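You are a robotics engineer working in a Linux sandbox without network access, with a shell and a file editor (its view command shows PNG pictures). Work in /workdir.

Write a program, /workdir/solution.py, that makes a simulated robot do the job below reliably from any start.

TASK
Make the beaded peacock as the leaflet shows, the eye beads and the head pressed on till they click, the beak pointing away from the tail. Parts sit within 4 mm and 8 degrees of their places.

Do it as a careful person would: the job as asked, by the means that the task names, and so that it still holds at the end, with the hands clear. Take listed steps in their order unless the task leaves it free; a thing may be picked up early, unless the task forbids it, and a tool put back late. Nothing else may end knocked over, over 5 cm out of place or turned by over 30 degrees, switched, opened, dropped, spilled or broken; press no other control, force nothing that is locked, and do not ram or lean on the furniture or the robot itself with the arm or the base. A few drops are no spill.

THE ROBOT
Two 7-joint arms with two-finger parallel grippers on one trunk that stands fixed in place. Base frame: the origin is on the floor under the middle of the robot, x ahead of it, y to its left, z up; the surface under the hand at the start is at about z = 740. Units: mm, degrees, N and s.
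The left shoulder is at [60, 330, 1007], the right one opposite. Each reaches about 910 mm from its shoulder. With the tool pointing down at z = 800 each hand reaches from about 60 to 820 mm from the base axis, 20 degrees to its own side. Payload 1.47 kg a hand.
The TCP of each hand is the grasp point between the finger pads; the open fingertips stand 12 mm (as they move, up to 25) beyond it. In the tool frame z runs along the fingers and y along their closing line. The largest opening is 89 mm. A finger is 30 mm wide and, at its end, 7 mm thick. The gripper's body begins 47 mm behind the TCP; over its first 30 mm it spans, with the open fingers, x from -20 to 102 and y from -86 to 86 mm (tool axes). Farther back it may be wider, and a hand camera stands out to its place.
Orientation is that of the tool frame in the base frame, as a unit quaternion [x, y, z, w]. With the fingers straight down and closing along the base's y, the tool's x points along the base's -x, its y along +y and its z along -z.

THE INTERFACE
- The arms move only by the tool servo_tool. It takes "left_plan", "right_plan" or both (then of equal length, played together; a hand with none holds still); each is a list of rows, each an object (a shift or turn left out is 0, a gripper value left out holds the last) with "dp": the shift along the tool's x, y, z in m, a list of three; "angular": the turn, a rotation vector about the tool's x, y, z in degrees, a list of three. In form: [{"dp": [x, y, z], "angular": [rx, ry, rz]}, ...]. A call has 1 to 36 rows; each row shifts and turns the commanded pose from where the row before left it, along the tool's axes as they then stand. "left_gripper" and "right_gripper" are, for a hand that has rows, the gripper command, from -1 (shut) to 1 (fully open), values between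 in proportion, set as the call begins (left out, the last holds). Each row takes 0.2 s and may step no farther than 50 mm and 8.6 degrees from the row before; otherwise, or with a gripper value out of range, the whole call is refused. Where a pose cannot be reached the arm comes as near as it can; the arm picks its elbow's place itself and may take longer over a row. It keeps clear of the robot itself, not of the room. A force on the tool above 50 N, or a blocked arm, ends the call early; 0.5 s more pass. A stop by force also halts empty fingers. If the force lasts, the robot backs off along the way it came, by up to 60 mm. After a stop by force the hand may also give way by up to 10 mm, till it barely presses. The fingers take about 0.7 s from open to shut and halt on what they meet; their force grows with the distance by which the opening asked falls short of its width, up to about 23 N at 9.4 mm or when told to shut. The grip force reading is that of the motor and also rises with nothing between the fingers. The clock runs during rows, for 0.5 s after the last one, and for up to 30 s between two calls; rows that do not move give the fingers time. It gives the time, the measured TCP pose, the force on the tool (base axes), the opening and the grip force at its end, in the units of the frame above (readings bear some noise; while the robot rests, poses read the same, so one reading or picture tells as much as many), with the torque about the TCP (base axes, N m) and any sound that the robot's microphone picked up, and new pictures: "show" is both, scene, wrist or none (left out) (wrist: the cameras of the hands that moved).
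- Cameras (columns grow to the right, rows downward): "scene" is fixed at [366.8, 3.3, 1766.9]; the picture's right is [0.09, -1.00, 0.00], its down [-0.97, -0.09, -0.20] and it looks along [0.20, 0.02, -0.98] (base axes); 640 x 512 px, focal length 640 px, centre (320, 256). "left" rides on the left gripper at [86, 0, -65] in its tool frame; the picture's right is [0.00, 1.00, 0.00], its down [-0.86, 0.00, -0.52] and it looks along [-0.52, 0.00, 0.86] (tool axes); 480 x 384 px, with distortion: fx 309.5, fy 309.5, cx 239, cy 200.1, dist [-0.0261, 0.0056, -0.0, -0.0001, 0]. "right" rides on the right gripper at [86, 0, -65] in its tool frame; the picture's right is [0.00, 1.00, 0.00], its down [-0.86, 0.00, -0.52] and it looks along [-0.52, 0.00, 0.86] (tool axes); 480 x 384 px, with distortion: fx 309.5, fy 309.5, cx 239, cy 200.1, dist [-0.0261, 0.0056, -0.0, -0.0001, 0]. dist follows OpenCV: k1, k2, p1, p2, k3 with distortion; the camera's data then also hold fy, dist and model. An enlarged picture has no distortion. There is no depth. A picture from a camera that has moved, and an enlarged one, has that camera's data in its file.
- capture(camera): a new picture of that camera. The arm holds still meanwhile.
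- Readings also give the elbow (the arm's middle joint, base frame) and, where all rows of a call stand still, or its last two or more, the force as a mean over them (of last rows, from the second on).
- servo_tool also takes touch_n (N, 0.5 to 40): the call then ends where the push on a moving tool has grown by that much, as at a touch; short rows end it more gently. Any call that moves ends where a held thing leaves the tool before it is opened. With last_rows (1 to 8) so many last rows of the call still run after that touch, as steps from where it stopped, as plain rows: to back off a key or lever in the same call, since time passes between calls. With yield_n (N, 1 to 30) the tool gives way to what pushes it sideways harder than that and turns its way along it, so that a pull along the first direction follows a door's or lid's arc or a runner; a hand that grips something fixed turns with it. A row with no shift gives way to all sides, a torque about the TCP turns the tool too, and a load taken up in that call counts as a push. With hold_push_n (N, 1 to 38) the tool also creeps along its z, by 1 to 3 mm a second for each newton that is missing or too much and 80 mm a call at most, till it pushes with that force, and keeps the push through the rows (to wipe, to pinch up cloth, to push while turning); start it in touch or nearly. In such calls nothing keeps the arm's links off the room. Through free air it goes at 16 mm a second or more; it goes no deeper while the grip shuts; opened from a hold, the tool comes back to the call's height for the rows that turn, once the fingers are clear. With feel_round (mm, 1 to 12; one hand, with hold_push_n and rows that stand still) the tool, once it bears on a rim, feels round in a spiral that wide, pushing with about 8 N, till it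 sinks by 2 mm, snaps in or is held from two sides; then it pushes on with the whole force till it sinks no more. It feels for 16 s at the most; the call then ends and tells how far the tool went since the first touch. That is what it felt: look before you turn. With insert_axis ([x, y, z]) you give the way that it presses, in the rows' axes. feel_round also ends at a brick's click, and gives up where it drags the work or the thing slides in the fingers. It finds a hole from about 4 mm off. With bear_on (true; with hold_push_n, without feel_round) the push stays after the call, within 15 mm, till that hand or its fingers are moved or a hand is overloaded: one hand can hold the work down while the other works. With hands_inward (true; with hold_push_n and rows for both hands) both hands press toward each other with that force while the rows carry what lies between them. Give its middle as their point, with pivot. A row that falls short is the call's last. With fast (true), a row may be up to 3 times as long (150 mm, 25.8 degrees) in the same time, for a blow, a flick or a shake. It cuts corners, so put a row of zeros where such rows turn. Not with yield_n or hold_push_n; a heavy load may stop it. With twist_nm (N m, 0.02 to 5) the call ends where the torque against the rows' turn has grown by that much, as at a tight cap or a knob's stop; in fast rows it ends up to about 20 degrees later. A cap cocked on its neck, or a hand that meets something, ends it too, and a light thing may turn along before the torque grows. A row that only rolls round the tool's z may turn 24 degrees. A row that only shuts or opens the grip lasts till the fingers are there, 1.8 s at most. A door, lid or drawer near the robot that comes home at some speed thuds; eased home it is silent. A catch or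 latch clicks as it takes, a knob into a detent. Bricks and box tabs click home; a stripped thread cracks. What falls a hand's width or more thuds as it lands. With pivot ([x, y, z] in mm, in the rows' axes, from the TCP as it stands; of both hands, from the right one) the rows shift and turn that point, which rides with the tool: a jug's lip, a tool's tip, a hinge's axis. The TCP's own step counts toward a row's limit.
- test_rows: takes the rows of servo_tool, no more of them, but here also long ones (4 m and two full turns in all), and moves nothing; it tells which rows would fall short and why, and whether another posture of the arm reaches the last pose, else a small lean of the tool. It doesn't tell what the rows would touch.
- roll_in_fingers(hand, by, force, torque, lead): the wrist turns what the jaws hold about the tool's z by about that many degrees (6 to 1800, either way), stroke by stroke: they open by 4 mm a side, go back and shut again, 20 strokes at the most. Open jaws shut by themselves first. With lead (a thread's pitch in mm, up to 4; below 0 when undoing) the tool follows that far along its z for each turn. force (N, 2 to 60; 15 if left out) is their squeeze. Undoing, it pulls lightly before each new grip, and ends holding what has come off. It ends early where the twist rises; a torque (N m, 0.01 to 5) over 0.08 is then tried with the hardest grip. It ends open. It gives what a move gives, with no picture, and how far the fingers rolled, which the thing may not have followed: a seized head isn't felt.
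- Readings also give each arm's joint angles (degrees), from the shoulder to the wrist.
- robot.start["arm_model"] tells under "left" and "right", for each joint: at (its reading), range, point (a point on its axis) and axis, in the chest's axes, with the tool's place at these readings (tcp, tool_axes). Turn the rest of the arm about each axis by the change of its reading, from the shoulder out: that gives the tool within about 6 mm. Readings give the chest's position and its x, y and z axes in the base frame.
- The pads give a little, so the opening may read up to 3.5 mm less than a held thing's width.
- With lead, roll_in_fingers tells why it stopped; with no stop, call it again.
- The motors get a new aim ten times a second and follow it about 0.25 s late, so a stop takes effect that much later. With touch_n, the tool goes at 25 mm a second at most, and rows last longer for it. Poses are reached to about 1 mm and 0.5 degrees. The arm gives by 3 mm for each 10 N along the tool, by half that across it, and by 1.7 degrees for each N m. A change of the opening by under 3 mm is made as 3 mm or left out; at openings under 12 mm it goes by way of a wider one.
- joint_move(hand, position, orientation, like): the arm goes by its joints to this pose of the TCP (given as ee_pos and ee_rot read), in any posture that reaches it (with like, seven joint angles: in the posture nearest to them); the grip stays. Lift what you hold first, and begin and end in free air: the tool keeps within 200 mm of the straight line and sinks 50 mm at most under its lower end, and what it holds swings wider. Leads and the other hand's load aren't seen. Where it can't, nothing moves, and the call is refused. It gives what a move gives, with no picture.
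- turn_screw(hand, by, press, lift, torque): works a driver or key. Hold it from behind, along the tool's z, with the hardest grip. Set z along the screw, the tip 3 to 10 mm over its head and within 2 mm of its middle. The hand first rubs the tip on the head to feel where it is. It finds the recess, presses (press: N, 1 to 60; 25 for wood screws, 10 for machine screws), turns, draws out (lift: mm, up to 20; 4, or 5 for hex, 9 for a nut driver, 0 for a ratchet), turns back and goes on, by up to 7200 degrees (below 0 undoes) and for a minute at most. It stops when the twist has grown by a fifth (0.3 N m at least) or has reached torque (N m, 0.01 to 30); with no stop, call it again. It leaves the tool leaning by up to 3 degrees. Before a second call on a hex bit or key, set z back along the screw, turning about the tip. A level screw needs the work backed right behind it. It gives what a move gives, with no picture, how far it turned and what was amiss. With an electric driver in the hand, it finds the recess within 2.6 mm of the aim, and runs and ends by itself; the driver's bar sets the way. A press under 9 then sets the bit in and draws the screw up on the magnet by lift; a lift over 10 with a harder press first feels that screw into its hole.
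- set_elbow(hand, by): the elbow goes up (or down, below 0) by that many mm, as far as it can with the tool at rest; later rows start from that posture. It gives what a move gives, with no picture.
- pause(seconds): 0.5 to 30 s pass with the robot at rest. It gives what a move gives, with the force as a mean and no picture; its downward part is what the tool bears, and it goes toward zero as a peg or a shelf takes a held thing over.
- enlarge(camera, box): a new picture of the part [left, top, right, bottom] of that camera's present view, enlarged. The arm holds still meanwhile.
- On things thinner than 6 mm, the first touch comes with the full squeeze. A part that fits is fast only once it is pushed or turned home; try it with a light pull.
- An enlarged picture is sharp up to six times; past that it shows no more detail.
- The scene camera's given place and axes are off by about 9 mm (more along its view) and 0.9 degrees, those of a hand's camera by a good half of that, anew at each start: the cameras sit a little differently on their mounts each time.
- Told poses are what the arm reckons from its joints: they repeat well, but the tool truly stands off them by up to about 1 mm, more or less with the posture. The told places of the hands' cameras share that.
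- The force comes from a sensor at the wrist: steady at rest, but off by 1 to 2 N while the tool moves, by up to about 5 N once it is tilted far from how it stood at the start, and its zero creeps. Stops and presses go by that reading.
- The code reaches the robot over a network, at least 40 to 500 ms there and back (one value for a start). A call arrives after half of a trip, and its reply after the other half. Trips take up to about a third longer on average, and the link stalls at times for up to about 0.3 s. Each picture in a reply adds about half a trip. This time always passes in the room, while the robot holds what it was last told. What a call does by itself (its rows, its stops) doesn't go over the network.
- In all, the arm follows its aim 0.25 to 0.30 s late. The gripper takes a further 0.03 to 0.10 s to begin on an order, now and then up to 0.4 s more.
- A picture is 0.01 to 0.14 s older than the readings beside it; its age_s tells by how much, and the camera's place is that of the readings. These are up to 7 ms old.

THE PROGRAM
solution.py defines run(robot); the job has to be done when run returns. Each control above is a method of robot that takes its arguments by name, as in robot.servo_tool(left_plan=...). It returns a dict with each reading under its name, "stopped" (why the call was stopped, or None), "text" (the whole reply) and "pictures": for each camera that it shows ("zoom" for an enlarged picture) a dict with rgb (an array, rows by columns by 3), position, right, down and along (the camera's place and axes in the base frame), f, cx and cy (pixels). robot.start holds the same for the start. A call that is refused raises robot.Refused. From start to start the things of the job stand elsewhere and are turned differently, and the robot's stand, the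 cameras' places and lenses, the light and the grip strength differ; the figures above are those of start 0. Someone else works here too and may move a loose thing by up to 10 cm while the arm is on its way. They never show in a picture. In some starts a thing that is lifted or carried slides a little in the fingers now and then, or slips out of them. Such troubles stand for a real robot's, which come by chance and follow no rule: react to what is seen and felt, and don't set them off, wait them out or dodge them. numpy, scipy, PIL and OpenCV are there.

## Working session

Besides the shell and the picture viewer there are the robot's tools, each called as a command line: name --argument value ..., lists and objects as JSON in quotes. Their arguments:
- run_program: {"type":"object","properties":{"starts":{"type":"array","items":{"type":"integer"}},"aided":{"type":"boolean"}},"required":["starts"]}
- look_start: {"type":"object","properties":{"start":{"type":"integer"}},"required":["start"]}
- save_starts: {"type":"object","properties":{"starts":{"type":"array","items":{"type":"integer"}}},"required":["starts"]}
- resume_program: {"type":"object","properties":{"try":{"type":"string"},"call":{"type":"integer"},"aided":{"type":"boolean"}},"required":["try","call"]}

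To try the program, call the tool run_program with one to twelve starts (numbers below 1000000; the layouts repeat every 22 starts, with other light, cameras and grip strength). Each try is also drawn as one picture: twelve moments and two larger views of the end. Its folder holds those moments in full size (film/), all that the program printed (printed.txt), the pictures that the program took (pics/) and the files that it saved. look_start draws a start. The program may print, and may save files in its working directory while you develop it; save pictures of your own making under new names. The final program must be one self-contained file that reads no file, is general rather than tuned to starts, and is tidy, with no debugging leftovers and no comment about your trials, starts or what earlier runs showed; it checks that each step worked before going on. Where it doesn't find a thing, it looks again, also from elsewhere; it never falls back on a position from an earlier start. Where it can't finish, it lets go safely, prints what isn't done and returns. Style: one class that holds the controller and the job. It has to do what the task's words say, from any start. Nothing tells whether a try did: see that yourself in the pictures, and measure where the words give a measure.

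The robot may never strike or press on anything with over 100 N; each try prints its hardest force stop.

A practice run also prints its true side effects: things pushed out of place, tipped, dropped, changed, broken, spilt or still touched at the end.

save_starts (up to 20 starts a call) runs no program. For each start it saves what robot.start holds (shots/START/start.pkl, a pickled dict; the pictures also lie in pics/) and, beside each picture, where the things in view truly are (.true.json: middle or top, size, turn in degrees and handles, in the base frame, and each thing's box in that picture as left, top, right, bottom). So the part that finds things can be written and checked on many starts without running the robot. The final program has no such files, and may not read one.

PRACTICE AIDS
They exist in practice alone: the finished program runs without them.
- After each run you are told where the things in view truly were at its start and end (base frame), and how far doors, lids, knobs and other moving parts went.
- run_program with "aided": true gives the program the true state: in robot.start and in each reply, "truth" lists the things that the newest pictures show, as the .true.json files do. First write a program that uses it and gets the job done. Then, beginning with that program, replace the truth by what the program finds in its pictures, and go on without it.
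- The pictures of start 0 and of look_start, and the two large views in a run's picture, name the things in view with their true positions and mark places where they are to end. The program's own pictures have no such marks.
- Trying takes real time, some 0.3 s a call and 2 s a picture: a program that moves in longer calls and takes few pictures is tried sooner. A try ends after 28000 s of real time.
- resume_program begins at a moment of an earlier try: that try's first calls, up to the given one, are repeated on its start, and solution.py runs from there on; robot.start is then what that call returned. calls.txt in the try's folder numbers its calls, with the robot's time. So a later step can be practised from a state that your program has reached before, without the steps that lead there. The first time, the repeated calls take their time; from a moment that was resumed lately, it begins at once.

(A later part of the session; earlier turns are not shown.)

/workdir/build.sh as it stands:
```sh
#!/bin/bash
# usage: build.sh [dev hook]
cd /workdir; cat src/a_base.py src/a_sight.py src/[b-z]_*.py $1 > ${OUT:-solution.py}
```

```bash
cd /workdir && cat src/g_job.py
```

```text
    # ---------------------------------------------------------------- surveying

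    def overview(self, hand, target, offset):
        """A view down on a point of the table, or None if the camera cannot get there.

        The wrist stays on the hand's own side of the camera unless the wall is in its way."""
        world, right = self.surroundings(hand), X if hand == "right" else -X
        for height, sign in ((310, 1), (310, -1), (400, 1), (400, -1)):
            eye = target + offset + height * Z
            eye[1] = max(eye[1], self.corner[1] + 110)
            R = frame(target - eye, sign * right)[None] @ CAMERA_AXES.T
            p = eye - R @ CAMERA_PLACE
            q, strain = self.inverse(hand, p, R)
            if (np.isfinite(strain[0]) and self.freedom(hand, world, q, p, R)[0] > OPEN_AIR
                    and self.travel(hand, p[0], R[0], q[0])):
                return self.look(hand)
        return None

    def sweep(self, x, lean, reach):
        """Overlapping views along a strip across the table."""
        views = []
        for hand, side in zip(HANDS, (1, -1)):
            self.clear_hands([OTHER[hand]])
            if not self.held[hand] and self.opening(hand) < 80 and self.go_home(hand):
                self.set_opening(hand, 89)
            for k in range(reach - 1, -1, -1):
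                target = np.array([x, 30 + side * (70 + 130 * k), TABLE])
                views.append(self.overview(hand, target, (lean * (-1) ** k - 20) * X))
        return [view for view in views if view]

    def circle(self, hands, target, ways, size):
        """Views of a target from about each of the given ways, with each of the hands."""
        views = []
        for hand in hands:
            self.clear_hands([OTHER[hand]])
            for way in ways:
                if self.bring_camera(hand, target, (270, 320), slopes=(35, 50, 65),
                                     cost_of=lambda eyes: angle(eyes - target, way) / 10 + length(eyes - target) / 200):
                    views.append(self.look(hand, target, size))
        return views

    def calibrate(self, views):
        """Finds how the cameras sit on their mounts, from views of the plinth from all round."""
        ways = turn(Z, np.array([180.0, 60, -60])) @ turn(Y, 38.0) @ Z
        views = views + self.circle(HANDS[::-1], self.plinth.p + 30 * Z, ways, 250)
        self.expect(self.plinth, (10, 10, 0.3), (0.1, 0.1, 8))
        self.fit(views, [self.plinth], (14, 10, 6, 3, 2, 1.5, 1), calibrate=True)
        self.calibrated = self.agreement(self.plinth) > 0.6
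        if not self.calibrated:
            self.mounts = {hand: (CAMERA_PLACE, CAMERA_AXES) for hand in HANDS}

    def face_peacock(self, target, size):
        """Two views of a point of the peacock, from the side of its tail that is easier to see."""
        hand = min(HANDS, key=lambda hand: length(self.arms[hand].points[0] - target))
        front = self.plinth.R[:, 1] * (1 if self.plinth.R[0, 1] < -0.6 else -1)
        return self.circle([hand], target, turn(Z, np.array([-30.0, 30])) @ front + 0.8 * Z, size)

    def follow_plinth(self, p, R):
        """Moves the parts that are set along with the plinth, which stood at (p, R)."""
        twist = self.plinth.R @ R.T
        for part in self.parts:
            if part.state == "set":
                part.p, part.R = self.plinth.p + twist @ (part.p - p), twist @ part.R

    def place_plinth(self, views):
        """Finds the plinth where it was, or else anew; tells whether it did."""
        old = self.plinth
        for guess in ([lambda: Record(kind="plinth", p=old.p, R=old.R)] if self.calibrated else []) + [
                lambda: self.find_plinth(views)]:
            self.plinth = guess()
            if self.plinth and not self.calibrated:
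                self.calibrate(views)
            if self.plinth and self.calibrated:
                self.expect(self.plinth, (5, 5, 0.3), (0.1, 0.1, 5))
                self.fit(views, [self.plinth], (8, 5, 3, 2, 1.5))
                if self.agreement(self.plinth) > 0.5:
                    if old:
                        self.follow_plinth(old.p, old.R)
                    return True
        self.plinth = old
        return False

    def search_seat(self, kind, slot):
        """Looks whether a part is on its wire, or the quill in its hole, if it is missed or seen near there."""
        site = self.site(kind, slot)
        near = [part for part in self.parts if (part.kind, part.state) == (kind, "loose") and length(part.p - site.p) < 25]
        if near or kind in self.missing():
            self.forget(*near)
            views = self.face_peacock(site.p, 140)
            part = Record(kind=kind, slot=slot, p=site.p, R=site.R, views=views, rests=0)
            if views and self.find_threaded(part, views) > 0.45:
                part.state = "set" if self.sits_right(part) else "threaded"
                near = [part]
            self.parts += near

    def check_feathers(self, views):
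        """Forgets the feathers that these views, and new ones from close by, show to be gone."""
        def gone(feather, views):
            self.fit(views, [feather], (6, 4, 2), without=feather.riders)
            return feather.shown.sum() > 60 and self.agreement(feather) < 0.2

        for slot in [part.slot for part in self.parts if (part.kind, part.state) == ("quill", "set")]:
            feather = self.feather(slot)
            if gone(feather, views) and gone(self.feather(slot), self.face_peacock(feather.p, 180) or views):
                self.forget(*feather.riders)
                self.up_to_date = False

    def survey(self):
        """Looks over the table afresh, and again from elsewhere and farther out while anything is missing."""
        views, kept = [], [part for part in self.parts if part.state in ("set", "held")]
        for x, lean, reach in ((600, 60, 4), (610, -110, 4), (400, 50, 5), (780, -90, 5)):
            self.clear_hands()
            self.headroom = max([TALLEST] + [part.p[2] + 35 - TABLE for part in kept if part.state == "set"])
            views += self.sweep(x, lean, reach)
            if self.place_plinth(views):
                self.parts = list(kept)
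                self.check_feathers(views)
                self.headroom, self.up_to_date, kept = 0, True, list(self.parts)
                self.find_furniture(views)
                self.find_parts(views)
                if self.undone():
                    self.search_seat(*self.undone()[0])
                if not self.missing():
                    break
        if not self.up_to_date:
            raise self.Setback("the plinth is not to be seen")
        self.headroom = 0

    # ---------------------------------------------------------------- taking and carrying

    def forget(self, *parts):
        self.parts = [part for part in self.parts if not any(part is other for other in parts)]

    def lose(self, part, why):
        """Forgets a part that is not where it was thought to be, and calls for a new survey."""
        self.forget(part)
        self.up_to_date = False
        raise self.Setback(why)

    def check_grip(self, hand):
        part = self.held[hand]
        if part and self.opening(hand) < 0.55 * part.width:
            self.held[hand] = None
            self.lose(part, f"the {part.kind} has left the fingers")

    def reach_for(self, hand, p, R, q, goal):
        """Travels to a pose from which the tool goes on to `goal`, a point that is shunned if this fails."""
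        self.clear_hands([OTHER[hand]])
        there = self.travel(hand, p, R, q)
        self.check_grip(hand)
        if not there:
            self.bad_poses.append((hand, goal, R))
            raise self.Setback("the hand did not get there")

    def check_part(self, hand, part):
        """Makes sure from close by that a part is where it was, and measures it anew."""
        part.views = part.views + [self.look(hand, part.p, 120)]
        (self.refine if part.state == "loose" else self.find_threaded)(part, part.views)
        if part.shown[-1] > 15 and self.agreement(part, -1) < 0.33:
            self.bad_poses.append((hand, part.p, self.pose(hand)[1]))
            self.lose(part, f"the {part.kind} is no longer there")

    def comb(self, parts):
        """Draws one of these hemmed-in parts into the open."""
        plans = [plan for plan in map(self.plan_combing, parts) if plan]
        if not plans:
            self.lose(parts[0], f"no {parts[0].kind} can be brought to its place")
        plan = min(plans, key=lambda plan: plan.cost)
        hand, part, offset = plan.hand, plan.part, plan.p - plan.part.p
        self.set_opening(hand, plan.opening)
        self.reach_for(hand, plan.p + LIFT * Z, plan.R, plan.q, plan.p)
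        self.check_part(hand, part)
        self.steer(hand, part.p + offset + LIFT * Z, plan.R)
        if plan.opening and self.shift(hand, -LIFT * Z, step=4, touch_n=4):
            self.shift(hand, plan.draw, step=2, touch_n=8)
        elif not plan.opening and not self.shift(hand, -(LIFT + 8) * Z, step=2, touch_n=3):
            self.shift(hand, plan.draw, step=2, hold_push_n=5)
        self.shift(hand, LIFT * Z, step=10)
        self.lose(part, f"the {part.kind} had to be drawn into the open")

    def take(self, plan):
        """Checks from close by that the part lies as planned, and grips it."""
        hand, part, grasps, i = plan.hand, plan.part, self.grasps[plan.part.kind], plan.grasp
        opening, planned = grasps.opening[i], self.gripping_frame(part)
        p, R = part.p + planned @ grasps.p[i], planned @ grasps.R[i]
        above = p + self.lift_of(part)
        wide = self.clearance(self.obstacles(), above[None], R[None], 55)[0] > 12
        self.glide(hand, self.aim[hand][0], opening=55 if wide else opening)
        self.reach_for(hand, above, R, plan.q, p)
        self.check_part(hand, part)
        found, way = frame(part.R[:, 2], planned[:, 0]), self.lift_of(part)
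        one = Record(p=grasps.p[[i]] + 0.5 * found[2], R=grasps.R[[i]], opening=grasps.opening[[i]] - 1)
        cost = self.holding_costs(hand, self.obstacles([part]), one, part.p, found, way)[0]
        turned = length(turn_vector((part.R if part.kind == "head" else found) @ planned.T))
        if turned > 22 or not np.isfinite(cost[0]):
            self.bad_poses.append((hand, p, R))
            raise self.Setback(f"the {part.kind} needs another grasp")
        p, R = part.p + found @ grasps.p[i], found @ grasps.R[i]
        self.glide(hand, p + 0.9 * way, R, opening=opening)
        if abs(self.opening(hand) - opening) > 4:
            self.set_opening(hand, opening)
        self.steer(hand, p, R, step=5, touch_n=5)
        if length(self.pose(hand)[0] - p) < 3:
            self.set_opening(hand, 0)
        at, axes = self.pose(hand)
        if not -4 < self.opening(hand) - grasps.width[i] < 2.5 or self.opening(hand) < 2:
            self.set_opening(hand, opening)
            self.shift(hand, way, step=15)
            self.bad_poses.append((hand, p, R))
            self.lose(part, f"the fingers did not close on the {part.kind}")
        part.grip = (part.p - at) @ axes * [1, 0, 1], R.T @ part.R
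        part.state, part.width, part.opening, self.held[hand] = "held", grasps.width[i], opening, part
        part.pinch, part.tries = part.grip[0] + part.grip[1][:, 2] * grasps.height[i], 0

    def placings(self, hand, site):
        """The tool's poses that put the held part at a site, as it is turned about its axis: (costs, p, R, q)."""
        part = self.held[hand]
        R = turn(Z, np.arange(0, 1 if part.kind == "head" else 360, 7.5)) @ part.grip[1].T
        ways = Record(p=-R @ part.grip[0], R=R, opening=np.full(len(R), part.opening), width=np.full(len(R), part.width))
        cost, q = self.site_costs(hand, part, ways, site, slack=2.5)
        return cost, site.p + ways.p @ site.R.T, site.R @ R, q

    def carry(self, hand, site):
        """Brings the held part to the start of its way into a site."""
        cost, p, R, q = self.placings(hand, site)
        best = np.argmin(cost)
        if not np.isfinite(cost[best]):
            self.held[hand].tries += GRIP_TRIES
            raise self.Setback("the part cannot be placed in this grip")
        self.reach_for(hand, p[best] + site.way, R[best], q[best], p[best])

    def release(self, hand, state):
        """Opens the fingers and gives the part that they held."""
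        part = self.held[hand]
        part.p, part.R = self.carried(hand)
        self.set_opening(hand, part.opening)
        part.state, part.views, part.rests, self.held[hand] = state, [], part.rests + 1, None
        return part

    def draw_back(self, hand):
        self.shift(hand, -40 * self.pose(hand)[1][:, 2], step=12)

    def put_down(self, hand, rest):
        """Sets the held part on the table, for a new grip."""
        self.carry(hand, rest)
        self.shift(hand, -rest.way + 8 * Z, step=10)
        self.shift(hand, -17 * Z, step=2, touch_n=3)
        self.check_grip(hand)
        part = self.release(hand, "loose")
        self.draw_back(hand)
        part.p[2] = resting_height(part.kind, part.R)
        self.check_part(hand, part)

    def free_hand(self, hand):
        """Sets down what the hand holds: in a way that it rests, or else as it comes, with the fingers down."""
        for rest in self.rest_sites(self.held[hand]):
            if np.isfinite(self.placings(hand, rest)[0].min()):
                return self.put_down(hand, rest)
        p, turns = rest.p * [1, 1, 0] + (TABLE + 120) * Z, turn(Z, np.arange(0, 360, 45.0)) @ frame(-Z)
        q, strain = self.inverse(hand, np.tile(p, (len(turns), 1)), turns)
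        self.clear_hands([OTHER[hand]])
        self.travel(hand, p, turns[strain.argmin()], q[strain.argmin()])
        self.shift(hand, (TABLE - self.pose(hand)[0][2]) * Z, step=3, touch_n=3)
        self.shift(hand, 2 * Z)
        self.held[hand].opening = 65
        part = self.release(hand, "loose")
        self.draw_back(hand)
        self.lose(part, f"the {part.kind} was set down as it came")

    # ---------------------------------------------------------------- fitting the parts

    def feather(self, slot):
        """A quill with its beads as one thing, expected upright in its hole."""
        riders, seat = [part for part in self.parts if part.state == "set" and part.slot == slot], self.site("quill", slot)
        riders.sort(key=lambda part: ALONG[part.kind])
        feather = Record(kind=" ".join(part.kind for part in riders), p=seat.p, R=seat.R, riders=riders)
        self.expect(feather, (0.7, 0.7, 0.5), (1.5, 1.5, 0.1), seat.p - 40 * seat.R[:, 2], seat.R)
        return feather

    @staticmethod
    def lean_with(feather):
        """Moves a feather's parts to where it is."""
        for part in feather.riders:
            part.p, part.R = feather.p + ALONG[part.kind] * feather.R[:, 2], feather.R

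    def watch(self, hand, site, host, views):
        """Brings the other hand's camera to where it tells the most about how the held part stands to its site."""
< truncated lines 289-321 >
... else self.feather(slot)

        def measure(pose, shift, twist):
            part.p, part.R = pose
            stand = self.plinth.p, self.plinth.R
            self.expect(part, shift, twist, p + R @ part.pinch, R)
            self.expect(self.plinth, (1, 1, 0.2), (0.05, 0.05, 0.7))
            self.fit(views, [part, host] + [self.plinth] * (host is not self.plinth), (9, 6, 4, 2.5, 1.5, 1),
                     without=[body, *getattr(host, "riders", ())])
            self.follow_plinth(*stand)
            return min(self.agreement(part), self.agreement(host))

        for attempt in range(3):
            if self.watch(hand, site, host, views) or (
                    not attempt and self.go_home(watcher) and self.watch(hand, site, host, views)):
                views.append(self.look(watcher, target, 140))
            elif attempt:
                break
            share = measure(self.carried(hand), (4, 0.8, 4), 6 if part.kind == "head" else (2.5, 7, 2.5))
            if self.plinth.shown[-1] > 60 and self.agreement(self.plinth, -1) < 0.25:
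                self.lose(None, "the plinth is not where it was")
            if share > 0.55 and self.doubt(part, host, site) < 0.5 and (part.confirmed > 0.3 * part.shown - 3).all():
                break
        self.check_grip(hand)
        slipped = self.agreement(part) < 0.6 and self.search_fingers(hand, views)
        if slipped and self.agreement(slipped) > self.agreement(part) + 0.08:
            measure((slipped.p, slipped.R), (3, 1, 3), 6)
        if self.agreement(host) < 0.35:
            self.lose(None, "the peacock is not where it was")
        if self.agreement(part) < 0.35:
            raise self.Setback(f"the {part.kind} is not to be seen in the fingers")
        if host is not self.plinth:
            self.lean_with(host)
        part.grip = (part.p - p) @ R, R.T @ part.R

    def search_fingers(self, hand, views):
        """The best fit of the held part if it has slid far in the fingers, or an eye bead if it has turned over."""
        kind, (p, R), tool, trials = self.held[hand].kind, self.carried(hand), self.pose(hand)[1], []
        poses = [(p + by, R) for by in [*ring(np.zeros(3), tool[:, 1], 10, 6), *np.outer((-20, 20), R[:, 2])]]
        for p, R in poses + ([search_pattern(views, p)] if kind == "eye" else []):
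            trials.append(Record(kind=kind, p=p, R=R))
            self.expect(trials[-1], (4, 1.5, 4), 8, axes=tool)
            self.fit(views, trials[-1:], (7, 4, 2.5, 1.5, 1))
        return max(trials, key=self.agreement)

    @staticmethod
    def doubt(part, host, site):
        """By how much two things that were fitted together may stand off each other, across the mouth of a site."""
        spread = 0
        for thing, sign in ((part, 1), (host, -1)):
            lever = site.mouth - thing.prior.pivot
            spread += sign * np.c_[site.R[:, :2].T @ thing.prior.axes,
                                   np.cross(lever, site.R[:, :2].T) @ thing.prior.axes] @ thing.spread
        return np.linalg.norm(spread)

    def seated_tool(self, hand, site):
        """The tool's pose that seats the held part with the least turn."""
        part, (_, axes) = self.held[hand], self.carried(hand)
        goal = site.R if part.kind == "head" else site.R @ turn(Z, angle_about(site.R[:, 2], site.R[:, 0], axes[:, 0]))
        R = goal @ part.grip[1].T
        return site.p - R @ part.grip[0], R

    def push_on(self, hand, course):
        """How hard the tool pushes along a course."""
        return (self.force(hand) - course.zero) @ course.axis

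    def short_of(self, hand, course):
        """How far the tool still is from the end of a course."""
        return (self.pose(hand)[0] - course.end) @ course.axis

    def creep(self, hand, course, by, **options):
        """Moves the tool up a course. Sideways it gives way to forces, and makes up for the arm's sag
        once the course has a track to keep."""
        aside = 0.17 * (self.force(hand) - course.zero)
        if course.track is not None:
            aside += 0.7 * (course.track - self.pose(hand)[0])
        self.shift(hand, aside + (by - aside @ course.axis) * course.axis, **options)

    def press(self, hand, course, limit, past=0):
        """Moves the tool down a course till it is `past` its end, pushes with `limit`, or something clicks."""
        for _ in range(36):
            short, push = self.short_of(hand, course), self.push_on(hand, course)
            if "snap" in self.heard or push > limit or short < 0.8 - past:
                break
            course.hardest = max(course.hardest, push)
            self.check_grip(hand)
            if push < 2 and short > 6:
                self.creep(hand, course, -short, step=4, touch_n=4)
            if self.short_of(hand, course) > short - 1:
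                self.creep(hand, course, -2.2 if push > 6 else -1.6)

    def ease(self, hand, course):
        """Takes the push off."""
        for _ in range(6):
            if self.push_on(hand, course) > 2:
                self.creep(hand, course, min(0.55 * self.push_on(hand, course), 6))

    def course_to(self, hand, site, above):
        """Brings the held part in line with its site, this far above it, and gives the tool's course from there."""
        p, R = self.seated_tool(hand, site)
        self.steer(hand, p + above * site.axis, R, step=10)
        self.heard = ""
        return Record(end=p, R=R, axis=site.axis, zero=self.force(hand), track=None, hardest=0)

    def thread(self, hand, site):
        """Slides the held part on till it bears. Where it meets a rim or slides off to one side, it is lifted
        and tried a little to the side. Gives the tool's course toward the seat, or None if it does not enter."""
        course = self.course_to(hand, site, site.slide + 8)
        for aside in [np.zeros(3), *ring(np.zeros(3), site.axis, 2.4, 6)]:
            start = course.end + aside + (site.slide + 4) * site.axis
            self.steer(hand, start, course.R, step=3)
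            self.press(hand, course, 4)
            p, short = self.pose(hand)[0], self.short_of(hand, course)
            if short < site.slide - 3.5 and length(np.cross(p - start, site.axis)) < 3.5:
                course.track = p
                return course
            self.ease(hand, course)
            self.shift(hand, (site.slide + 4 - short) * site.axis, step=4)
        return None

    def push_home(self, hand, slot, course):
        """Pushes the held part, which is threaded on, onto its seat. Tells whether it clicked or, if it needs
        no click, whether it bears on something and is so far on that it can be let go."""
        kind = self.held[hand].kind
        site, clicks = self.site(kind, slot), self.needs_click(kind, slot)
        self.press(hand, course, CLICK_PUSH if clicks else site.limit if self.short_of(hand, course) > 2.5 else 2.5, 6)
        rests = self.push_on(hand, course) > 2 and self.short_of(hand, course) < max(site.slide - 12, 2.5)
        self.ease(hand, course)
        if clicks and "snap" in self.heard:
            self.clicked.add((kind, slot))
        elif clicks and kind == "eye" and course.hardest > 12 and self.held[hand].width > SHOULDER:
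            self.grip_shoulder(hand, course)
            return self.push_home(hand, slot, course)
        return (kind, slot) in self.clicked if clicks else rests

    def needs_click(self, kind, slot):
        return kind in CLICKING and (kind, slot) not in self.clicked

    def grip_shoulder(self, hand, course):
        """Grips a threaded eye bead anew where it tapers, so that a hard push cannot slide it up the fingers."""
        part = self.held[hand]
        (offset, axes), skin = part.grip, skin_of("eye")
        for rise in range(40):
            x, y, z = (offset + (skin - rise * Z) @ axes.T).T
            part.width = np.ptp(y[(abs(x) < 15.5) & (abs(fingertip(SHOULDER) - 20 - z) < 20)])
            if part.width <= SHOULDER:
                break
        self.set_opening(hand, part.opening)
        course.end, part.grip = course.end + rise * course.axis, (offset - rise * axes[:, 2], axes)
        self.steer(hand, course.track + (1.5 - (course.track - course.end) @ course.axis) * course.axis, course.R, step=3)
        self.set_opening(hand, 0)

    def straighten(self, hand, slot):
        """Moves a held eye bead so that its quill stands in the middle of its play."""
        self.lean_with(self.feather(slot))
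        site = self.site("eye", slot)
        p, R = self.seated_tool(hand, site)
        self.steer(hand, p + (self.pose(hand)[0] - p) @ site.axis * site.axis, R, step=2)

    def find_threaded(self, part, views):
        """Fits a part at its site, seated or hanging above; gives the share of its outline that is confirmed."""
        site, trials = self.site(part.kind, part.slot), []
        pivot = self.plinth.p + self.plinth.R @ (POST if part.slot is None else HUB) + 28 * site.axis
        for above in np.arange(0, site.slide, 8):
            trial = Record(kind=part.kind, p=site.p + above * site.axis, R=frame(site.axis, part.R[:, 0]))
            self.expect(trial, (0.7, 0.7, 3), (1.5, 1.5, 10), pivot, trial.R)
            self.fit(views, [trial], (5, 3, 1.5, 1), without=[part])
            trials.append(trial)
            if not above and (trial.shown.sum() < 25 or self.agreement(trial) > 0.6):
                break
        vars(part).update(vars(max(trials, key=self.agreement)))
        return self.agreement(part)

    def sits_right(self, part):
        """Whether a part is on its seat, clicked if it clicks, and the head with its beak away from the tail."""
        site = self.site(part.kind, part.slot)
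        return ((part.p - site.p) @ site.axis < (4.5 if part.kind == "eye" else 3.5)
                and not self.needs_click(part.kind, part.slot)
                and (part.kind != "head" or angle(part.R[:, 0], site.R[:, 0]) < 6))

    def let_go(self, hand, slot):
        """Releases a part at its place, and checks in new pictures how it sits."""
        if self.held[hand].kind == "eye":
            self.straighten(hand, slot)
        part = self.release(hand, "set")
        part.slot = slot
        self.draw_back(hand)
        part.views = [self.look(side, part.p, 140) for side in HANDS if self.faces(side, part.p)]
        if part.views and self.find_threaded(part, part.views) < 0.3 and part.shown.sum() >= 25:
            self.lose(part, f"the {part.kind} is not at its place")
        if not self.sits_right(part):
            part.state = "threaded"
            raise self.Setback(f"the {part.kind} does not sit right")
        part.views = []

    def insert(self, hand, slot):
        """Puts the held part in its place; it stays in the hand if it does not go on."""
        part = self.held[hand]
        self.carry(hand, self.site(part.kind, slot))
        self.sight_in(hand, slot)
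        site = self.site(part.kind, slot)
        cost, _, turns, _ = self.placings(hand, site)
        if not np.isfinite(cost[length(turn_vector(turns @ self.pose(hand)[1].T)) < 25]).any():
            raise self.Setback(f"the {part.kind} has shifted in the fingers")
        course = self.thread(hand, site)
        home = course and self.push_home(hand, slot, course)
        self.check_grip(hand)
        if not home and not (part.kind == "eye" and part.width <= SHOULDER):
            self.shift(hand, site.way - (self.carried(hand)[0] - site.p) @ site.axis * site.axis, step=8)
            raise self.Setback(f"the {part.kind} did not go on")
        self.let_go(hand, slot)

    def settle(self, part):
        """Grips a part that is threaded on but does not sit right, and turns and pushes it into its place."""
        plan, site = self.plan([part], part.slot), self.site(part.kind, part.slot)
        if not plan:
            self.lose(part, f"the {part.kind} cannot be gripped where it hangs")
        self.take(plan)
        course = self.course_to(plan.hand, site, (part.p - site.p) @ site.axis)
        course.track = course.end
        self.push_home(plan.hand, part.slot, course)
        self.let_go(plan.hand, part.slot)

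    def faces(self, hand, point):
        eye, axes = self.camera(hand, *self.pose(hand))
        return angle(axes[:, 2], point - eye) < 30 and length(point - eye) < 480

    # ---------------------------------------------------------------- the job

    def advance(self, kind, slot):
        """Takes the next move toward one step of the leaflet."""
        for hand, part in self.held.items():
            if part:
                part.tries += 1
                return self.insert(hand, slot) if part.tries <= GRIP_TRIES and part.kind == kind else self.free_hand(hand)
        if self.part_at(kind, slot, "threaded"):
            return self.settle(self.part_at(kind, slot, "threaded"))
        loose = [part for part in self.parts if (part.kind, part.state) == (kind, "loose")]
        if not loose:
            self.lose(None, f"no {kind} is to be seen")
        plan = self.plan(loose, slot)
        if not plan:
            return self.comb(loose)
        self.take(plan)
        self.shift(plan.hand, self.lift_of(plan.part), step=12)
        self.check_grip(plan.hand)
        if plan.rest:
            self.put_down(plan.hand, plan.rest)

    def undone(self):
        return [step for step in STEPS if not self.part_at(*step)]

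    def inspect(self):
        """Looks the finished peacock over."""
        views = self.face_peacock(self.plinth.p + 100 * Z, 260)
        if views and self.place_plinth(views):
            self.check_feathers(views)
        if self.undone():
            raise self.Setback("a feather is gone")

    def build(self):
        """Works through the leaflet's steps in their order, and gives up on one that fails again and again."""
        setbacks = Counter()
        while max(setbacks.values(), default=0) < PATIENCE:
            steps = self.undone()
            try:
                if not self.up_to_date:
                    self.survey()
                elif steps:
                    self.advance(*steps[0])
                else:
                    return self.inspect()
            except self.Setback as setback:
                print("Trying again:", setback)
                setbacks[len(steps)] += 1

    def finish(self):
        """Leaves both hands empty and clear, and tells what is not done."""
        for hand in HANDS:
            try:
                if self.held[hand]:
                    self.free_hand(hand)
            except self.Setback:
                pass
        self.clear_hands()
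        if self.undone():
            print("Not done:", ", ".join(kind if slot is None else f"{kind} {slot + 1}" for kind, slot in self.undone()))
        else:
            print("The peacock is complete.")


def run(robot):
    peacock = Peacock(robot)
    try:
        peacock.build()
    finally:
        peacock.finish()
```

```bash
cd /workdir && sed -i "s#^RESUME = .*#RESUME = '/workdir/runs/022_start28/state0197.pkl'#; s#^STOP_AT = .*#STOP_AT = 'navy'#" dev/hook.py && ./build.sh dev/hook.py && grep -n "^RESUME\|^STOP_AT" solution.py && ls runs | tail -12 && sed -n 190,200p runs/022_start28/calls.txt | cut -c1-200 && cat dev/sum.sh
```

```text
2027:RESUME = '/workdir/runs/022_start28/state0197.pkl'
2028:STOP_AT = 'navy'
021_start14
021_start15
021_start17
021_start18
022_start23
022_start24
022_start26
022_start28
022_start31
022_start37
022_start40
022_start43
190 354.9 s enlarge
191 357.0 s joint_move
192 357.1 s enlarge
193 359.3 s joint_move
194 359.4 s enlarge
195 361.6 s joint_move
196 361.7 s enlarge
197 383.1 s servo_tool
198 385.2 s joint_move
199 386.8 s joint_move
200 388.9 s joint_move
#!/bin/bash
# usage: sum.sh NNN
for d in /workdir/runs/$1_start*; do echo "## ${d##*/} refused $(grep -c REFUSED $d/log.txt) travel $(grep -c 'TRAVEL F' $d/log.txt) nocam $(grep -c 'NO CAM' $d/log.txt) $(tail -1 $d/log.txt | cut -c1-150)"
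grep -e SETBACK -e STOPPED -e Error -e 'no plan' -e 'search_seat' -e 'shoulder' -e 'settle' -e TAKEN -e "'rest'" -e 'HEARD [^s]' $d/log.txt | cut -c1-170 | head -${2:-12}
echo "   snaps $(grep -o '[0-9.]*\]\*' $d/log.txt | tr -d ']*' | tr '\n' ' ')"; done
```

```bash
cd /workdir && cat src/d_plan.py
```

```text
    # ---------------------------------------------------------------- planning

    def holding_costs(self, hand, world, grasps, p, R, way, among=True, margin=1):
        """For each grasp, the cost of bringing a part along `way` to or from (p, R), and the joint angles
        at the far end of that way."""
        at, axes = p + grasps.p @ R.T, R @ grasps.R
        cost, angles = np.full(len(at), np.inf), np.zeros((len(at), 7))
        index = np.flatnonzero((axes[:, 2, 2] < 0.1) & among)
        gap = self.path_clearance(world, at[index], axes[index], grasps.opening[index],
                                  np.linspace(0 * way, way, int(length(way) / 18) + 2), margin)
        index, gap = index[gap > margin], gap[gap > margin]
        gap = np.minimum(gap, self.path_clearance(world, at[index], axes[index], grasps.opening[index],
                                                  [-d * axes[index, :, 2] for d in (18, 40)], margin))
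        index, gap = index[gap > margin], gap[gap > margin]
        if not len(index):
            return cost, angles
        _, first, alike = np.unique(axes[index].round(3).reshape(-1, 9) + 0.0, True, True, axis=0)
        seeds = self.inverse(hand, at[index[first]] + way, axes[index[first]])[0]
        far, far_strain = self.inverse(hand, at[index] + way, axes[index], seeds[alike.ravel()])
        near, near_strain = self.inverse(hand, at[index], axes[index], far)
        parked = self.arms[OTHER[hand]].home
        parked = np.vstack([self.arm_balls(OTHER[hand], parked.q[None])[0], placed(HAND_BALLS, parked.p, parked.R)])
        world = Record(balls=np.vstack([world.balls, parked + [0, 0, 0, 30]]), boxes=world.boxes)
        arm_gap = np.minimum(*(self.ball_clearance(world, self.arm_balls(hand, q)) for q in (far, near)))
        cost[index] = (np.maximum(far_strain, near_strain) + 3 * np.maximum(0, 1 - (gap - 1) / 5) ** 2
                       + (30 - gap) / 40 + np.maximum(0, angle(axes[index, :, 2], -Z) / 30 - 2)
                       + np.where((arm_gap > 2 * (margin - 1)) & (abs(far - near).max(1) < 50), 0, np.inf))
        for bad_hand, bad_p, bad_R in self.bad_poses:
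            if bad_hand == hand:
                apart = length(turn_vector(axes[index] @ bad_R.T)) / 30 + length(at[index] - bad_p) / 60
                cost[index] += 4 * np.exp(-apart ** 2)
        angles[index] = far
        return cost, angles

    @staticmethod
    def lift_of(part):
        """The way that a part comes free: along its axis if it may be on a peg or a wire."""
        return LIFT * (part.R[:, 2] if part.R[2, 2] > 0.6 else Z)

    @staticmethod
    def gripping_frame(part):
        """A part's frame, turned a little about its axis so that some of its grasps come from straight above."""
        roll = angle_about(part.R[:, 2], part.R[:, 0], Z) if part.R[2, 2] < 0.95 else 0
        return part.R @ turn(Z, (roll + ROLL_STEP / 2) % ROLL_STEP - ROLL_STEP / 2)

    def picking_costs(self, hand, part, among=True):
        grasps = self.grasps[part.kind]
        cost, angles = self.holding_costs(hand, self.obstacles(), grasps, part.p, self.gripping_frame(part),
                                          self.lift_of(part), among)
        return cost + grasps.cost, angles

    def site_costs(self, hand, part, grasps, site, among=True, slack=0):
        """The holding costs at a site, where the fingers may need room while they are shut, too."""
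        world = self.obstacles([part])
        if site.room:
            p, R = site.p + grasps.p @ site.R.T, site.R @ grasps.R
            among = among & (self.path_clearance(world, p, R, grasps.width.round(), [0]) > site.room - slack)
        return self.holding_costs(hand, world, grasps, site.p, site.R, site.way, among, 1 - slack)

    def placing_costs(self, hand, part, site, among=True):
        """For each grasp, the cost of the best way to put the part at the site with it."""
        grasps = self.grasps[part.kind]
        best = np.full(grasps.family[-1] + 1, np.inf)
        np.minimum.at(best, grasps.family, self.site_costs(hand, part, grasps, site, among)[0])
        return best[grasps.family]

    def part_at(self, kind, slot, state="set"):
        found = [part for part in self.parts if (part.kind, part.state) == (kind, state) and part.slot == slot]
        return found[0] if found else None

    def site(self, kind, slot):
        """Where a part belongs: its pose, the way that it comes from, and the mouth where it enters."""
        host, (seat, slide, limit) = self.plinth, SEATS[kind]
        if slot is None:
            base, axis = host.p + host.R @ POST, host.R[:, 2]
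        elif kind == "quill":
            base, axis = host.p + host.R @ HUB, host.R @ turn(Y, float(HOLE_ANGLES[slot])) @ Z
        else:
            host = self.part_at("quill", slot)
            base, axis = host.p, host.R[:, 2]
        return Record(p=base + seat * axis, R=frame(axis, -self.plinth.R[:, 1]), axis=axis, way=(slide + HOVER) * axis,
                      mouth=base + (seat + slide + FOOT[kind]) * axis, slide=slide, limit=limit, room=2.5)

    def rest_sites(self, part):
        """Ways to set a part down on a free spot of the table that both hands reach, upright ones first.

        The head is stood up in a slanting grip, whose fingers may meet the table just before its foot does."""
        spots = np.array([(x, y, TABLE + 20) for x in range(380, 621, 20) for y in range(-260, 261, 20)], float)
        world = self.obstacles([part])
        room = (length(spots[:, None, :2] - world.balls[:, :2]) - world.balls[:, 3]).min(1)
        room = np.where(floor_under(spots, world.boxes) > 0, 0, np.minimum(room, 90))
        x, y, _ = spots[np.argmax(room - length(spots - [450, 0, TABLE]) / 8)]
        roll = min(HEAD_ROLLS, key=lambda roll: abs(roll - angle_about(part.R[:, 2], Z, part.R[:, 0])))
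        upright = turn(Z, np.arange(0, 360, 60.0))[:{"quill": 0, "head": 6}.get(part.kind, 1)]
        lying = turn(Z, np.arange(0, 360, 45.0)) @ frame(X, Z) @ turn(Z, roll)
        ways = [(R, 5 * (part.kind == "head")) for R in upright] + [(R, 0) for R in lying]
        return [Record(p=np.array([x, y, resting_height(part.kind, R) + gap]), R=R, way=30 * Z, room=0)
                for R, gap in ways]

    def plan(self, parts, slot):
        """The best way on toward a step: one of these parts, a hand, a grasp, and a place to rest the part
        if it needs a new grip. Gives None if there is no way."""
        kind, site = parts[0].kind, self.site(parts[0].kind, slot)
        pairs = sorted(((part, hand) for part in parts for hand in HANDS),
                       key=lambda pair: length(pair[0].p - self.arms[pair[1]].points[0]))
        placing, picks, plans = {}, [], [Record(cost=np.inf)]

        def offer(pick, onward, rest=None):
            i = np.argmin(pick.costs + onward)
            plans.append(Record(cost=pick.costs[i] + onward[i], part=pick.part, hand=pick.hand, grasp=i,
                                q=pick.angles[i], rest=rest))
            plans.sort(key=lambda plan: plan.cost)

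        for part, hand in pairs:
            if hand not in placing:
                placing[hand] = self.placing_costs(hand, part, site) + (kind in CLICKING) * self.grasps[kind].cost
            costs, angles = self.picking_costs(hand, part)
            picks.append(Record(part=part, hand=hand, costs=costs, angles=angles))
            offer(picks[-1], placing[hand])
            if plans[0].cost < 2.5:
                break
        easiest = min(picks, key=lambda pick: pick.costs.min() + (np.inf if pick.part.rests > 4 else 0))
        if plans[0].cost > easiest.costs.min() + 5 and easiest.part.rests <= 4 and easiest.part.state == "loose":
            rests = self.rest_sites(easiest.part)
            picks = [pick for pick in picks if pick.part is easiest.part]
            for rest, onward in zip(rests, self.regrip_costs(picks, rests, placing)):
                for pick in picks:
                    offer(pick, onward[HANDS.index(pick.hand)], rest)
        return plans[0] if np.isfinite(plans[0].cost) else None

    def regrip_costs(self, picks, rests, placing):
        """By rest, hand and grasp: the cost of resting a part there and of bringing it on to its place,
        with further rests if need be. `placing` holds each hand's costs of going there at once."""
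        part, grasps = picks[0].part, self.grasps[picks[0].part.kind]
        pose, taking = (part.p, part.R), []
        for rest in rests:
            part.p, part.R = rest.p, rest.R
            worth_trying = (grasps.cost < 0.5) | (rest.R[2, 2] < 0.5)
            taking.append([self.picking_costs(hand, part, worth_trying)[0] for hand in HANDS])
        part.p, part.R = pose
        possible = np.isfinite(taking).any((0, 1)) | np.isfinite([pick.costs for pick in picks]).any(0)
        possible = np.isin(grasps.family, grasps.family[possible])
        putting = np.array([[self.placing_costs(hand, part, rest, possible) for hand in HANDS] for rest in rests])
        onward = direct = np.array([placing[hand] for hand in HANDS])
        for _ in range(3):
            costs = putting + 3 + (np.array(taking) + onward).min((1, 2), keepdims=True)
            onward = np.minimum(direct, costs.min(0))
        return costs

    def plan_combing(self, part):
        """A way to draw a hemmed-in part into the open, or None."""
        others, world = self.obstacles([part]), self.obstacles()
        balls = placed(FILLING[part.kind], part.p, part.R)
        near = others.balls[length(others.balls[:, :3] - part.p) < 160]

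        def gain(by):
            """The room that the part has after this move, or -inf if it would scrape anything on the way."""
            rooms = [np.min(length((balls[:, :3] + shift)[:, None] - near[:, :3]) - balls[:, 3:] - near[:, 3], initial=30)
                     for shift in np.linspace(0 * by, by, 9)]
            return rooms[-1] if min(rooms[1:]) > min(rooms[0], 2) - 0.5 else -np.inf

        best = Record(cost=np.inf)
        combs = [*self.raking_combs(part, balls, others, gain), *self.rolling_combs(part, balls, others, gain)]
        for comb in sorted(combs, key=lambda comb: comb.costs.min()):
            for hand in HANDS if comb.costs.min() < best.cost - 1 else ():
                costs, angles = self.holding_costs(hand, world, comb, part.p, np.eye(3), LIFT * Z)
                i = np.argmin(costs + comb.costs)
                if costs[i] + comb.costs[i] < best.cost:
                    best = Record(cost=costs[i] + comb.costs[i], part=part, hand=hand, p=part.p + comb.p[i],
                                  R=comb.R[i], q=angles[i], opening=comb.opening[i], draw=comb.draw)
        return best if np.isfinite(best.cost) else None

    def raking_combs(self, part, balls, others, gain):
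        """Ways to draw a part along between the open fingers, which stay above what hems it in."""
        itself, radius = Record(balls=balls, boxes=others.boxes[-1:]), balls[:, 3].max()
        for flat in turn(Z, np.arange(0, 360, 15.0)) @ frame(-Z):
            across = (balls[:, :3] - part.p) @ flat[:, 1]
            low, high = (across - balls[:, 3]).min(), (across + balls[:, 3]).max()
            opening = min(high - low, 2 * radius + 45) + 8
            tips = np.array([(low + high) / 2 * flat[:, 1] + along * flat[:, 0] + share * radius * Z
                             for along in (-14, -7, 0, 7, 14) for share in (-0.2, 0.2, 0.4, 0.6)])
            for draw in np.outer((1, -1, 1.7, -1.7), COMB * flat[:, 1]):
                price = tips[:, 2] / 3 - gain(draw) / 4 + length(draw) / 30
                for lean in (0.0, 30.0, -30.0, 55.0, -55.0) if np.isfinite(price[0]) else ():
                    R = flat @ turn(Y, lean)
                    p = tips - R @ (-15.5 * np.sign(R[2, 0].round(3)), 0, fingertip(opening))
                    R, openings = np.tile(R, (len(p), 1, 1)), np.full(len(p), opening)
                    gap = self.path_clearance(others, part.p + p, R, openings, np.linspace(0, draw, 6))
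                    before, after = (self.clearance(itself, part.p + p + d * unit(draw), R, opening) for d in (0, 12))
                    costs = np.where((gap > 1) & (before > 1) & (after < -1), price + abs(lean) / 20, np.inf)
                    yield Record(p=p, R=R, opening=openings, costs=costs, draw=draw)

    def rolling_combs(self, part, balls, others, gain):
        """Ways to roll a lying part along under the shut fingertips; it goes half as far as they do."""
        tops = balls[:, :3] + balls[:, 3:] * Z
        crown = tops[tops[:, 2] > tops[:, 2].max() - 0.5].mean(0) + (fingertip(0) + 2) * Z - part.p
        lies = abs(part.R[2, 2]) < 0.5 and part.kind != "head"
        for way in np.outer((1, -1), unit(np.cross(Z, part.R[:, 2]))) if lies else ():
            for lead in (10, 0):
                p, R, draw = np.tile(crown - lead * way, (2, 1)), frame(-Z, [way, -way]), 2 * (lead + 11) * way
                gap = self.path_clearance(others, part.p + p, R, np.zeros(2), np.linspace(0, draw, 6))
                price = (0 if part.kind == "quill" else 6) - gain(draw / 2) / 4
                yield Record(p=p, R=R, opening=np.zeros(2), costs=np.where(gap > 3, price, np.inf), draw=draw)
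```

resume_program --try "022_start28" --call 196

```text
start 28: the program ran to its end; ended at 686 s after 153 calls; force stops 0; side effects: none; picture: runs/023_start28/film.png
truly, at the start (base frame, mm): peacock plinth middle [630.0, -71.0, 785.0], turned 3.0 degrees; quill middle [681.0, 315.0, 799.0], turned 90.0 degrees; large navy silk bead middle [524.0, 310.0, 749.0], turned -106.0 degrees; quill middle [682.0, 273.0, 799.0], turned 90.0 degrees; large teal silk bead middle [523.0, 254.0, 749.0], turned -98.0 degrees; quill middle [682.0, 231.0, 799.0], turned 90.0 degrees; large navy silk bead middle [521.0, 153.0, 757.0], turned -180.0 degrees; quill middle [682.0, 189.0, 799.0], turned 90.0 degrees; large teal silk bead middle [620.0, 136.0, 766.0], turned 45.0 degrees; quill middle [682.0, 147.0, 799.0], turned 90.0 degrees; large navy silk bead middle [555.0, 164.0, 766.0], turned 81.0 degrees; lapis body bead middle [590.0, -413.0, 761.0], turned 2.0 degrees; eye bead middle [761.0, -286.0, 753.0], turned -153.0 degrees; eye bead middle [580.0, -198.0, 762.0], turned 9.0 degrees; eye bead middle [759.0, -385.0, 753.0], turned 138.0 degrees; eye bead middle [558.0, -266.0, 762.0], turned 76.0 degrees
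truly, at the end (base frame, mm): peacock plinth middle [630.0, -71.0, 785.0], turned 3.0 degrees; quill middle [580.0, -48.0, 826.0], turned -7.0 degrees; large navy silk bead middle [524.0, 310.0, 749.0], turned -106.0 degrees; quill middle [676.0, -43.0, 826.0], turned 81.0 degrees; large teal silk bead middle [523.0, 254.0, 749.0], turned -98.0 degrees; quill middle [602.0, -46.0, 841.0], turned -73.0 degrees; large navy silk bead middle [521.0, 153.0, 757.0], turned -180.0 degrees; quill middle [654.0, -43.0, 841.0], turned 101.0 degrees; large teal silk bead middle [618.0, 136.0, 766.0], turned 46.0 degrees; quill middle [628.0, -45.0, 846.0], turned -168.0 degrees; large navy silk bead middle [553.0, 164.0, 766.0], turned 81.0 degrees; lapis body bead middle [590.0, -413.0, 761.0], turned 2.0 degrees; eye bead middle [761.0, -286.0, 753.0], turned -153.0 degrees; eye bead middle [580.0, -198.0, 762.0], turned 9.0 degrees; eye bead middle [759.0, -385.0, 753.0], turned 138.0 degrees; eye bead middle [558.0, -266.0, 762.0], turned 76.0 degrees
Not done: navy 1, navy 5, navy 3, teal 2, teal 4, eye 1, eye 5, eye 2, eye 4, eye 3, body, head
```

```bash
cd /workdir && cut -c1-220 runs/023_start28/log.txt; grep -n "" runs/022_start28/log.txt | sed -n 18,60p | cut -c1-200
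```

```text
 197   364 == no plan quill 2
 197   364 comb plan quill [623.7, 114.2, 746.3] ('left', 'cost -0.6', 'draw', [-0.4, -22.0, 0.0], 'off', [12.0, -0.2, 33.6], 'lean 0', 'open 0') cpu 1
 204   384 check quill moved [0.1, 0.7, 0.9] agree 0.02 of 186 o001
 204   384 SETBACK quill 2 the quill is no longer there
 204   384 survey
 228   422 feathers 0.52/193 0.62/155 0.75/185 0.72/208
 228   422 surveyed ([629.8, -70.6, 740.5], 3.1, 'agree 0.89') missing [] [('body', 590, -413, 761), ('eye', 580, -198, 763), ('eye', 558, -266, 762), ('eye', 762, -286, 753), ('eye', 733, -190, 754), ('eye', 759, -385, 
 228   422 == plan quill 2 right cost 17.6 [655.7, -12.0, 770.2] up 0.01 slant 90 h -12 w 11.6 gc 4.0 ('rest', [440.0, 0.0, 745.7], 'up 0.0') cpu 8
 234   449 check quill moved [-0.6, 2.5, 7.1] agree 0.30 of 37 o002
 234   449 SETBACK quill 2 the quill is no longer there
 234   449 survey
 258   487 feathers 0.55/190 0.60/157 0.75/192 0.73/217
 258   487 surveyed ([629.8, -70.6, 740.5], 3.1, 'agree 0.89') missing [] [('body', 590, -413, 761), ('eye', 580, -198, 763), ('eye', 558, -266, 763), ('eye', 761, -286, 753), ('eye', 732, -190, 754), ('eye', 759, -385, 
 258   487 == plan quill 2 left cost 17.4 [655.4, -10.9, 774.4] up 0.57 slant 90 h -12 w 11.6 gc 4.0 ('rest', [440.0, 0.0, 745.7], 'up 0.0') cpu 8
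 265   514 check quill moved [-0.4, 2.5, 0.9] agree 0.66 of 127 o003
 265   514 SETBACK quill 2 the quill needs another grasp
 265   514 == no plan quill 2
 265   514 comb plan quill [654.9, -8.3, 775.3] ('left', 'cost 1.8', 'draw', [46.0, 12.3, -0.0], 'off', [-1.8, 6.8, 28.7], 'lean 0', 'open 28') cpu 2
 270   527 check quill moved [-0.2, 1.2, 1.9] agree 0.49 of 74 o004
 274   539 SETBACK quill 2 the quill had to be drawn into the open
 274   539 survey
 298   576 feathers 0.53/189 0.59/153 0.75/189 0.73/215
 298   576 surveyed ([629.7, -70.5, 740.4], 3.1, 'agree 0.90') missing [] [('body', 590, -413, 761), ('eye', 580, -198, 763), ('eye', 558, -266, 763), ('eye', 761, -286, 753), ('eye', 733, -190, 754), ('eye', 759, -385, 
 298   576 == plan quill 2 left cost 17.4 [668.2, 6.3, 754.8] up 0.07 slant 90 h -12 w 11.6 gc 4.0 ('rest', [440.0, 0.0, 745.7], 'up 0.0') cpu 7
 306   606 check quill moved [-0.2, -0.3, 1.0] agree 0.81 of 139 o005
 309   611 took opening 12.0 of 11.6 grip 26.8
 317   626 STOPPED servo_tool stopped in row 6 (left hand): the force on the tool changed by as much as was asked; the commanded pose now lies on the row's line, as far along as the tool got
 320   630 check quill moved [-2.6, -0.7, 0.1] agree 0.83 of 160 o006
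 320   630 == plan quill 2 right cost 5.9 [437.9, -1.3, 745.9] up 0.00 slant 90 h 26 w 4.0 gc 2.5 None cpu 4
 325   643 check quill moved [0.0, 0.1, 0.1] agree 0.79 of 156 o007
 328   649 took opening 3.6 of 4.0 grip 24.4
 338   669 search_fingers 0.59 against 0.57 [-0.3, 0.1, -0.4] 
 338   669 sight grip [1.5, -0.1, -0.8] [-0.2, -0.2, 0.0] mouth [0.0, -0.6, 0.1] plinth [0.0, -0.6, 0.1] doubt 0.32 [([19, 33, 51], [23, 77, 80]), ([0, 235, 307], [0, 257, 354])] o008
 342   674 thread True opening 3.6 [1.2 0.7 25.2] F[-0.0 -0.3 -0.0] | [0.7 -0.1 1.2] F[0.3 -0.6 2.7] | [0.6 0.1 1.1] F[1.1 -1.3 5.4]
 343   675 push_home True opening 3.6 [0.7 0.0 1.2] F[0.1 -0.0 1.3]
 347   678 confirm [-0.6, 0.0, 1.6] tilt 0.7  [55, 101] [111, 135] o009
 350   686 end cpu 86 MB 833 [('navy', 0), ('navy', 4), ('navy', 2), ('teal', 1), ('teal', 3), ('eye', 0), ('eye', 4), ('eye', 1), ('eye', 3), ('eye', 2), ('body', None), ('head', None)]
18:  93   186 sight grip [0.8, -0.1, -0.9] [0.2, 0.7, -0.0] mouth [-0.6, -0.4, 0.1] plinth [-0.7, -0.3, 0.1] doubt 0.26 [([8, 36, 72], [11, 55, 103]), ([138, 264, 200], [174, 317, 306])] o005
19:  99   194 thread True opening 4.0 [-0.1 -0.1 25.2] F[-0.0 -0.1 0.1] | [0.2 0.0 1.0] F[0.1 -0.2 0.6] | [-0.2 -0.3 0.9] F[0.3 0.6 3.2] | [-0.3 -0.3 0.9] F[0.5 0.2 3.9] | [-0.5 -0.8 1.0] F[0.7 0.4 6.
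20: 101   195 push_home True opening 4.0 [-0.2 -0.3 1.0] F[-0.3 -0.3 3.5] | [-0.2 -0.2 1.0] F[-0.0 0.2 1.3]
21: 105   198 confirm [0.0, 0.4, 1.4] tilt 0.5  [37, 88] [81, 133] o006
22: 105   198 == plan quill 1 left cost 1.1 [682.1, 230.9, 799.2] up 1.00 slant 30 h 26 w 4.0 gc 0.0 None cpu 5
23: 111   212 check quill moved [-0.7, 0.0, 0.2] agree 0.59 of 61 o007
24: 114   218 took opening 4.0 of 4.0 grip 24.5
25: 126   240 sight grip [-1.2, -0.2, -0.2] [-0.2, 0.8, -0.1] mouth [0.6, 0.1, 0.1] plinth [0.6, 0.1, 0.1] doubt 0.35 [([6, 28, 83], [11, 50, 114]), ([225, 279, 212], [260, 325, 311])] o008
26: 129   245 thread True opening 4.0 [0.3 0.1 25.0] F[0.4 0.1 0.2] | [0.3 0.0 -0.4] F[0.3 -0.1 0.1]
27: 129   245 push_home True opening 4.0 
28: 133   248 confirm [0.1, -1.1, 1.5] tilt 1.2  [12, 90] [48, 146] o009
29: 133   248 == plan quill 3 left cost 1.1 [681.5, 189.2, 799.1] up 1.00 slant 45 h 26 w 4.0 gc 0.0 None cpu 4
30: 142   266 check quill moved [-0.4, -0.4, 0.2] agree 0.52 of 48 o010
31: 145   273 took opening 4.0 of 4.0 grip 24.2
32: 152   285 TRAVEL FAILED right [517.6, 40.4, 870.7] at [643.7, -208.7, 979.1] q [-7.9, 18.7, 3.1, 104.8, 63.6, 64.5, -70.0] want [67.4, 46.5, -7.5, 88.1, -64.6, 86.1, -149.0] None
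33: 155   292 sight grip [-0.5, 0.2, -0.5] [0.1, 0.1, -0.0] mouth [-0.5, -0.4, -0.0] plinth [-0.5, -0.4, 0.0] doubt 0.35 [([1, 53, 85], [8, 74, 108]), ([163, 189, 213], [196, 271, 263])] o011
34: 158   296 thread True opening 4.0 [-0.5 -0.5 25.7] F[0.0 0.1 0.3] | [-0.3 -0.2 0.4] F[0.3 0.3 0.6]
35: 158   296 push_home True opening 4.0 
36: 162   300 confirm [-0.2, 0.7, 1.6] tilt 0.9  [18, 68] [56, 101] o012
37: 162   300 == plan quill 2 left cost 1.1 [682.1, 147.7, 799.1] up 1.00 slant 15 h 26 w 4.0 gc 0.0 None cpu 4
38: 169   316 check quill moved [-1.1, -0.8, 0.4] agree 0.71 of 80 o013
39: 172   322 took opening 4.0 of 4.0 grip 24.3
40: 174   324 STOPPED joint_move stopped (left hand): the held thing left the tool; the commanded pose is now the measured one
41: 174   327 TRAVEL FAILED left [624.2, -45.8, 919.4] at [634.5, -24.8, 942.5] q [35.6, 32.6, -2.5, 79.9, -7.4, 55.3, 37.5] want [38.9, 35.0, -3.5, 79.7, -9.5, 54.2, 45.1] stopped (left hand): the he
42: 174   327 SETBACK quill 2 the quill has left the fingers
43: 174   327 survey
44: 197   362 feathers 0.51/191 0.55/155 0.72/190 0.73/210
45: 197   362 surveyed ([629.9, -70.4, 740.6], 3.1, 'agree 0.91') missing [] [('body', 591, -413, 761), ('eye', 580, -198, 763), ('eye', 558, -265, 762), ('eye', 762, -286, 754), ('eye', 733, -190, 75
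46: 197   362 == no plan quill 2
47: 197   362 comb plan quill [623.7, 114.2, 746.3] ('left', 'cost 3.3', 'draw', [-46.0, -12.3, 0.0], 'off', [2.6, -9.9, 29.0], 'lean 30', 'open 65') cpu 2
48: 203   390 check quill moved [-0.7, -0.0, 0.5] agree 0.76 of 177 o014
49: 207   402 SETBACK quill 2 the quill had to be drawn into the open
50: 207   402 survey
51: 230   439 feathers 0.53/186 0.60/154 0.69/186 0.75/206
52: 230   439 surveyed ([629.9, -70.5, 740.6], 3.1, 'agree 0.91') missing [] [('body', 590, -413, 761), ('eye', 580, -198, 763), ('eye', 558, -265, 762), ('eye', 762, -286, 753), ('eye', 733, -190, 75
53: 230   439 == no plan quill 2
54: 230   439 comb plan quill [623.9, 112.6, 746.0] ('left', 'cost 3.1', 'draw', [-46.0, -12.3, 0.0], 'off', [2.6, -9.9, 29.0], 'lean 30', 'open 65') cpu 2
55: 236   468 check quill moved [-1.4, 0.3, 0.4] agree 0.70 of 175 o015
56: 240   480 SETBACK quill 2 the quill had to be drawn into the open
57: 240   480 survey
58: 263   516 feathers 0.48/190 0.56/155 0.70/188 0.75/205
59: 263   516 surveyed ([629.9, -70.6, 740.5], 3.1, 'agree 0.91') missing [] [('body', 590, -413, 761), ('eye', 580, -198, 763), ('eye', 558, -266, 762), ('eye', 762, -286, 752), ('eye', 734, -190, 75
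60: 263   516 == no plan quill 2
```

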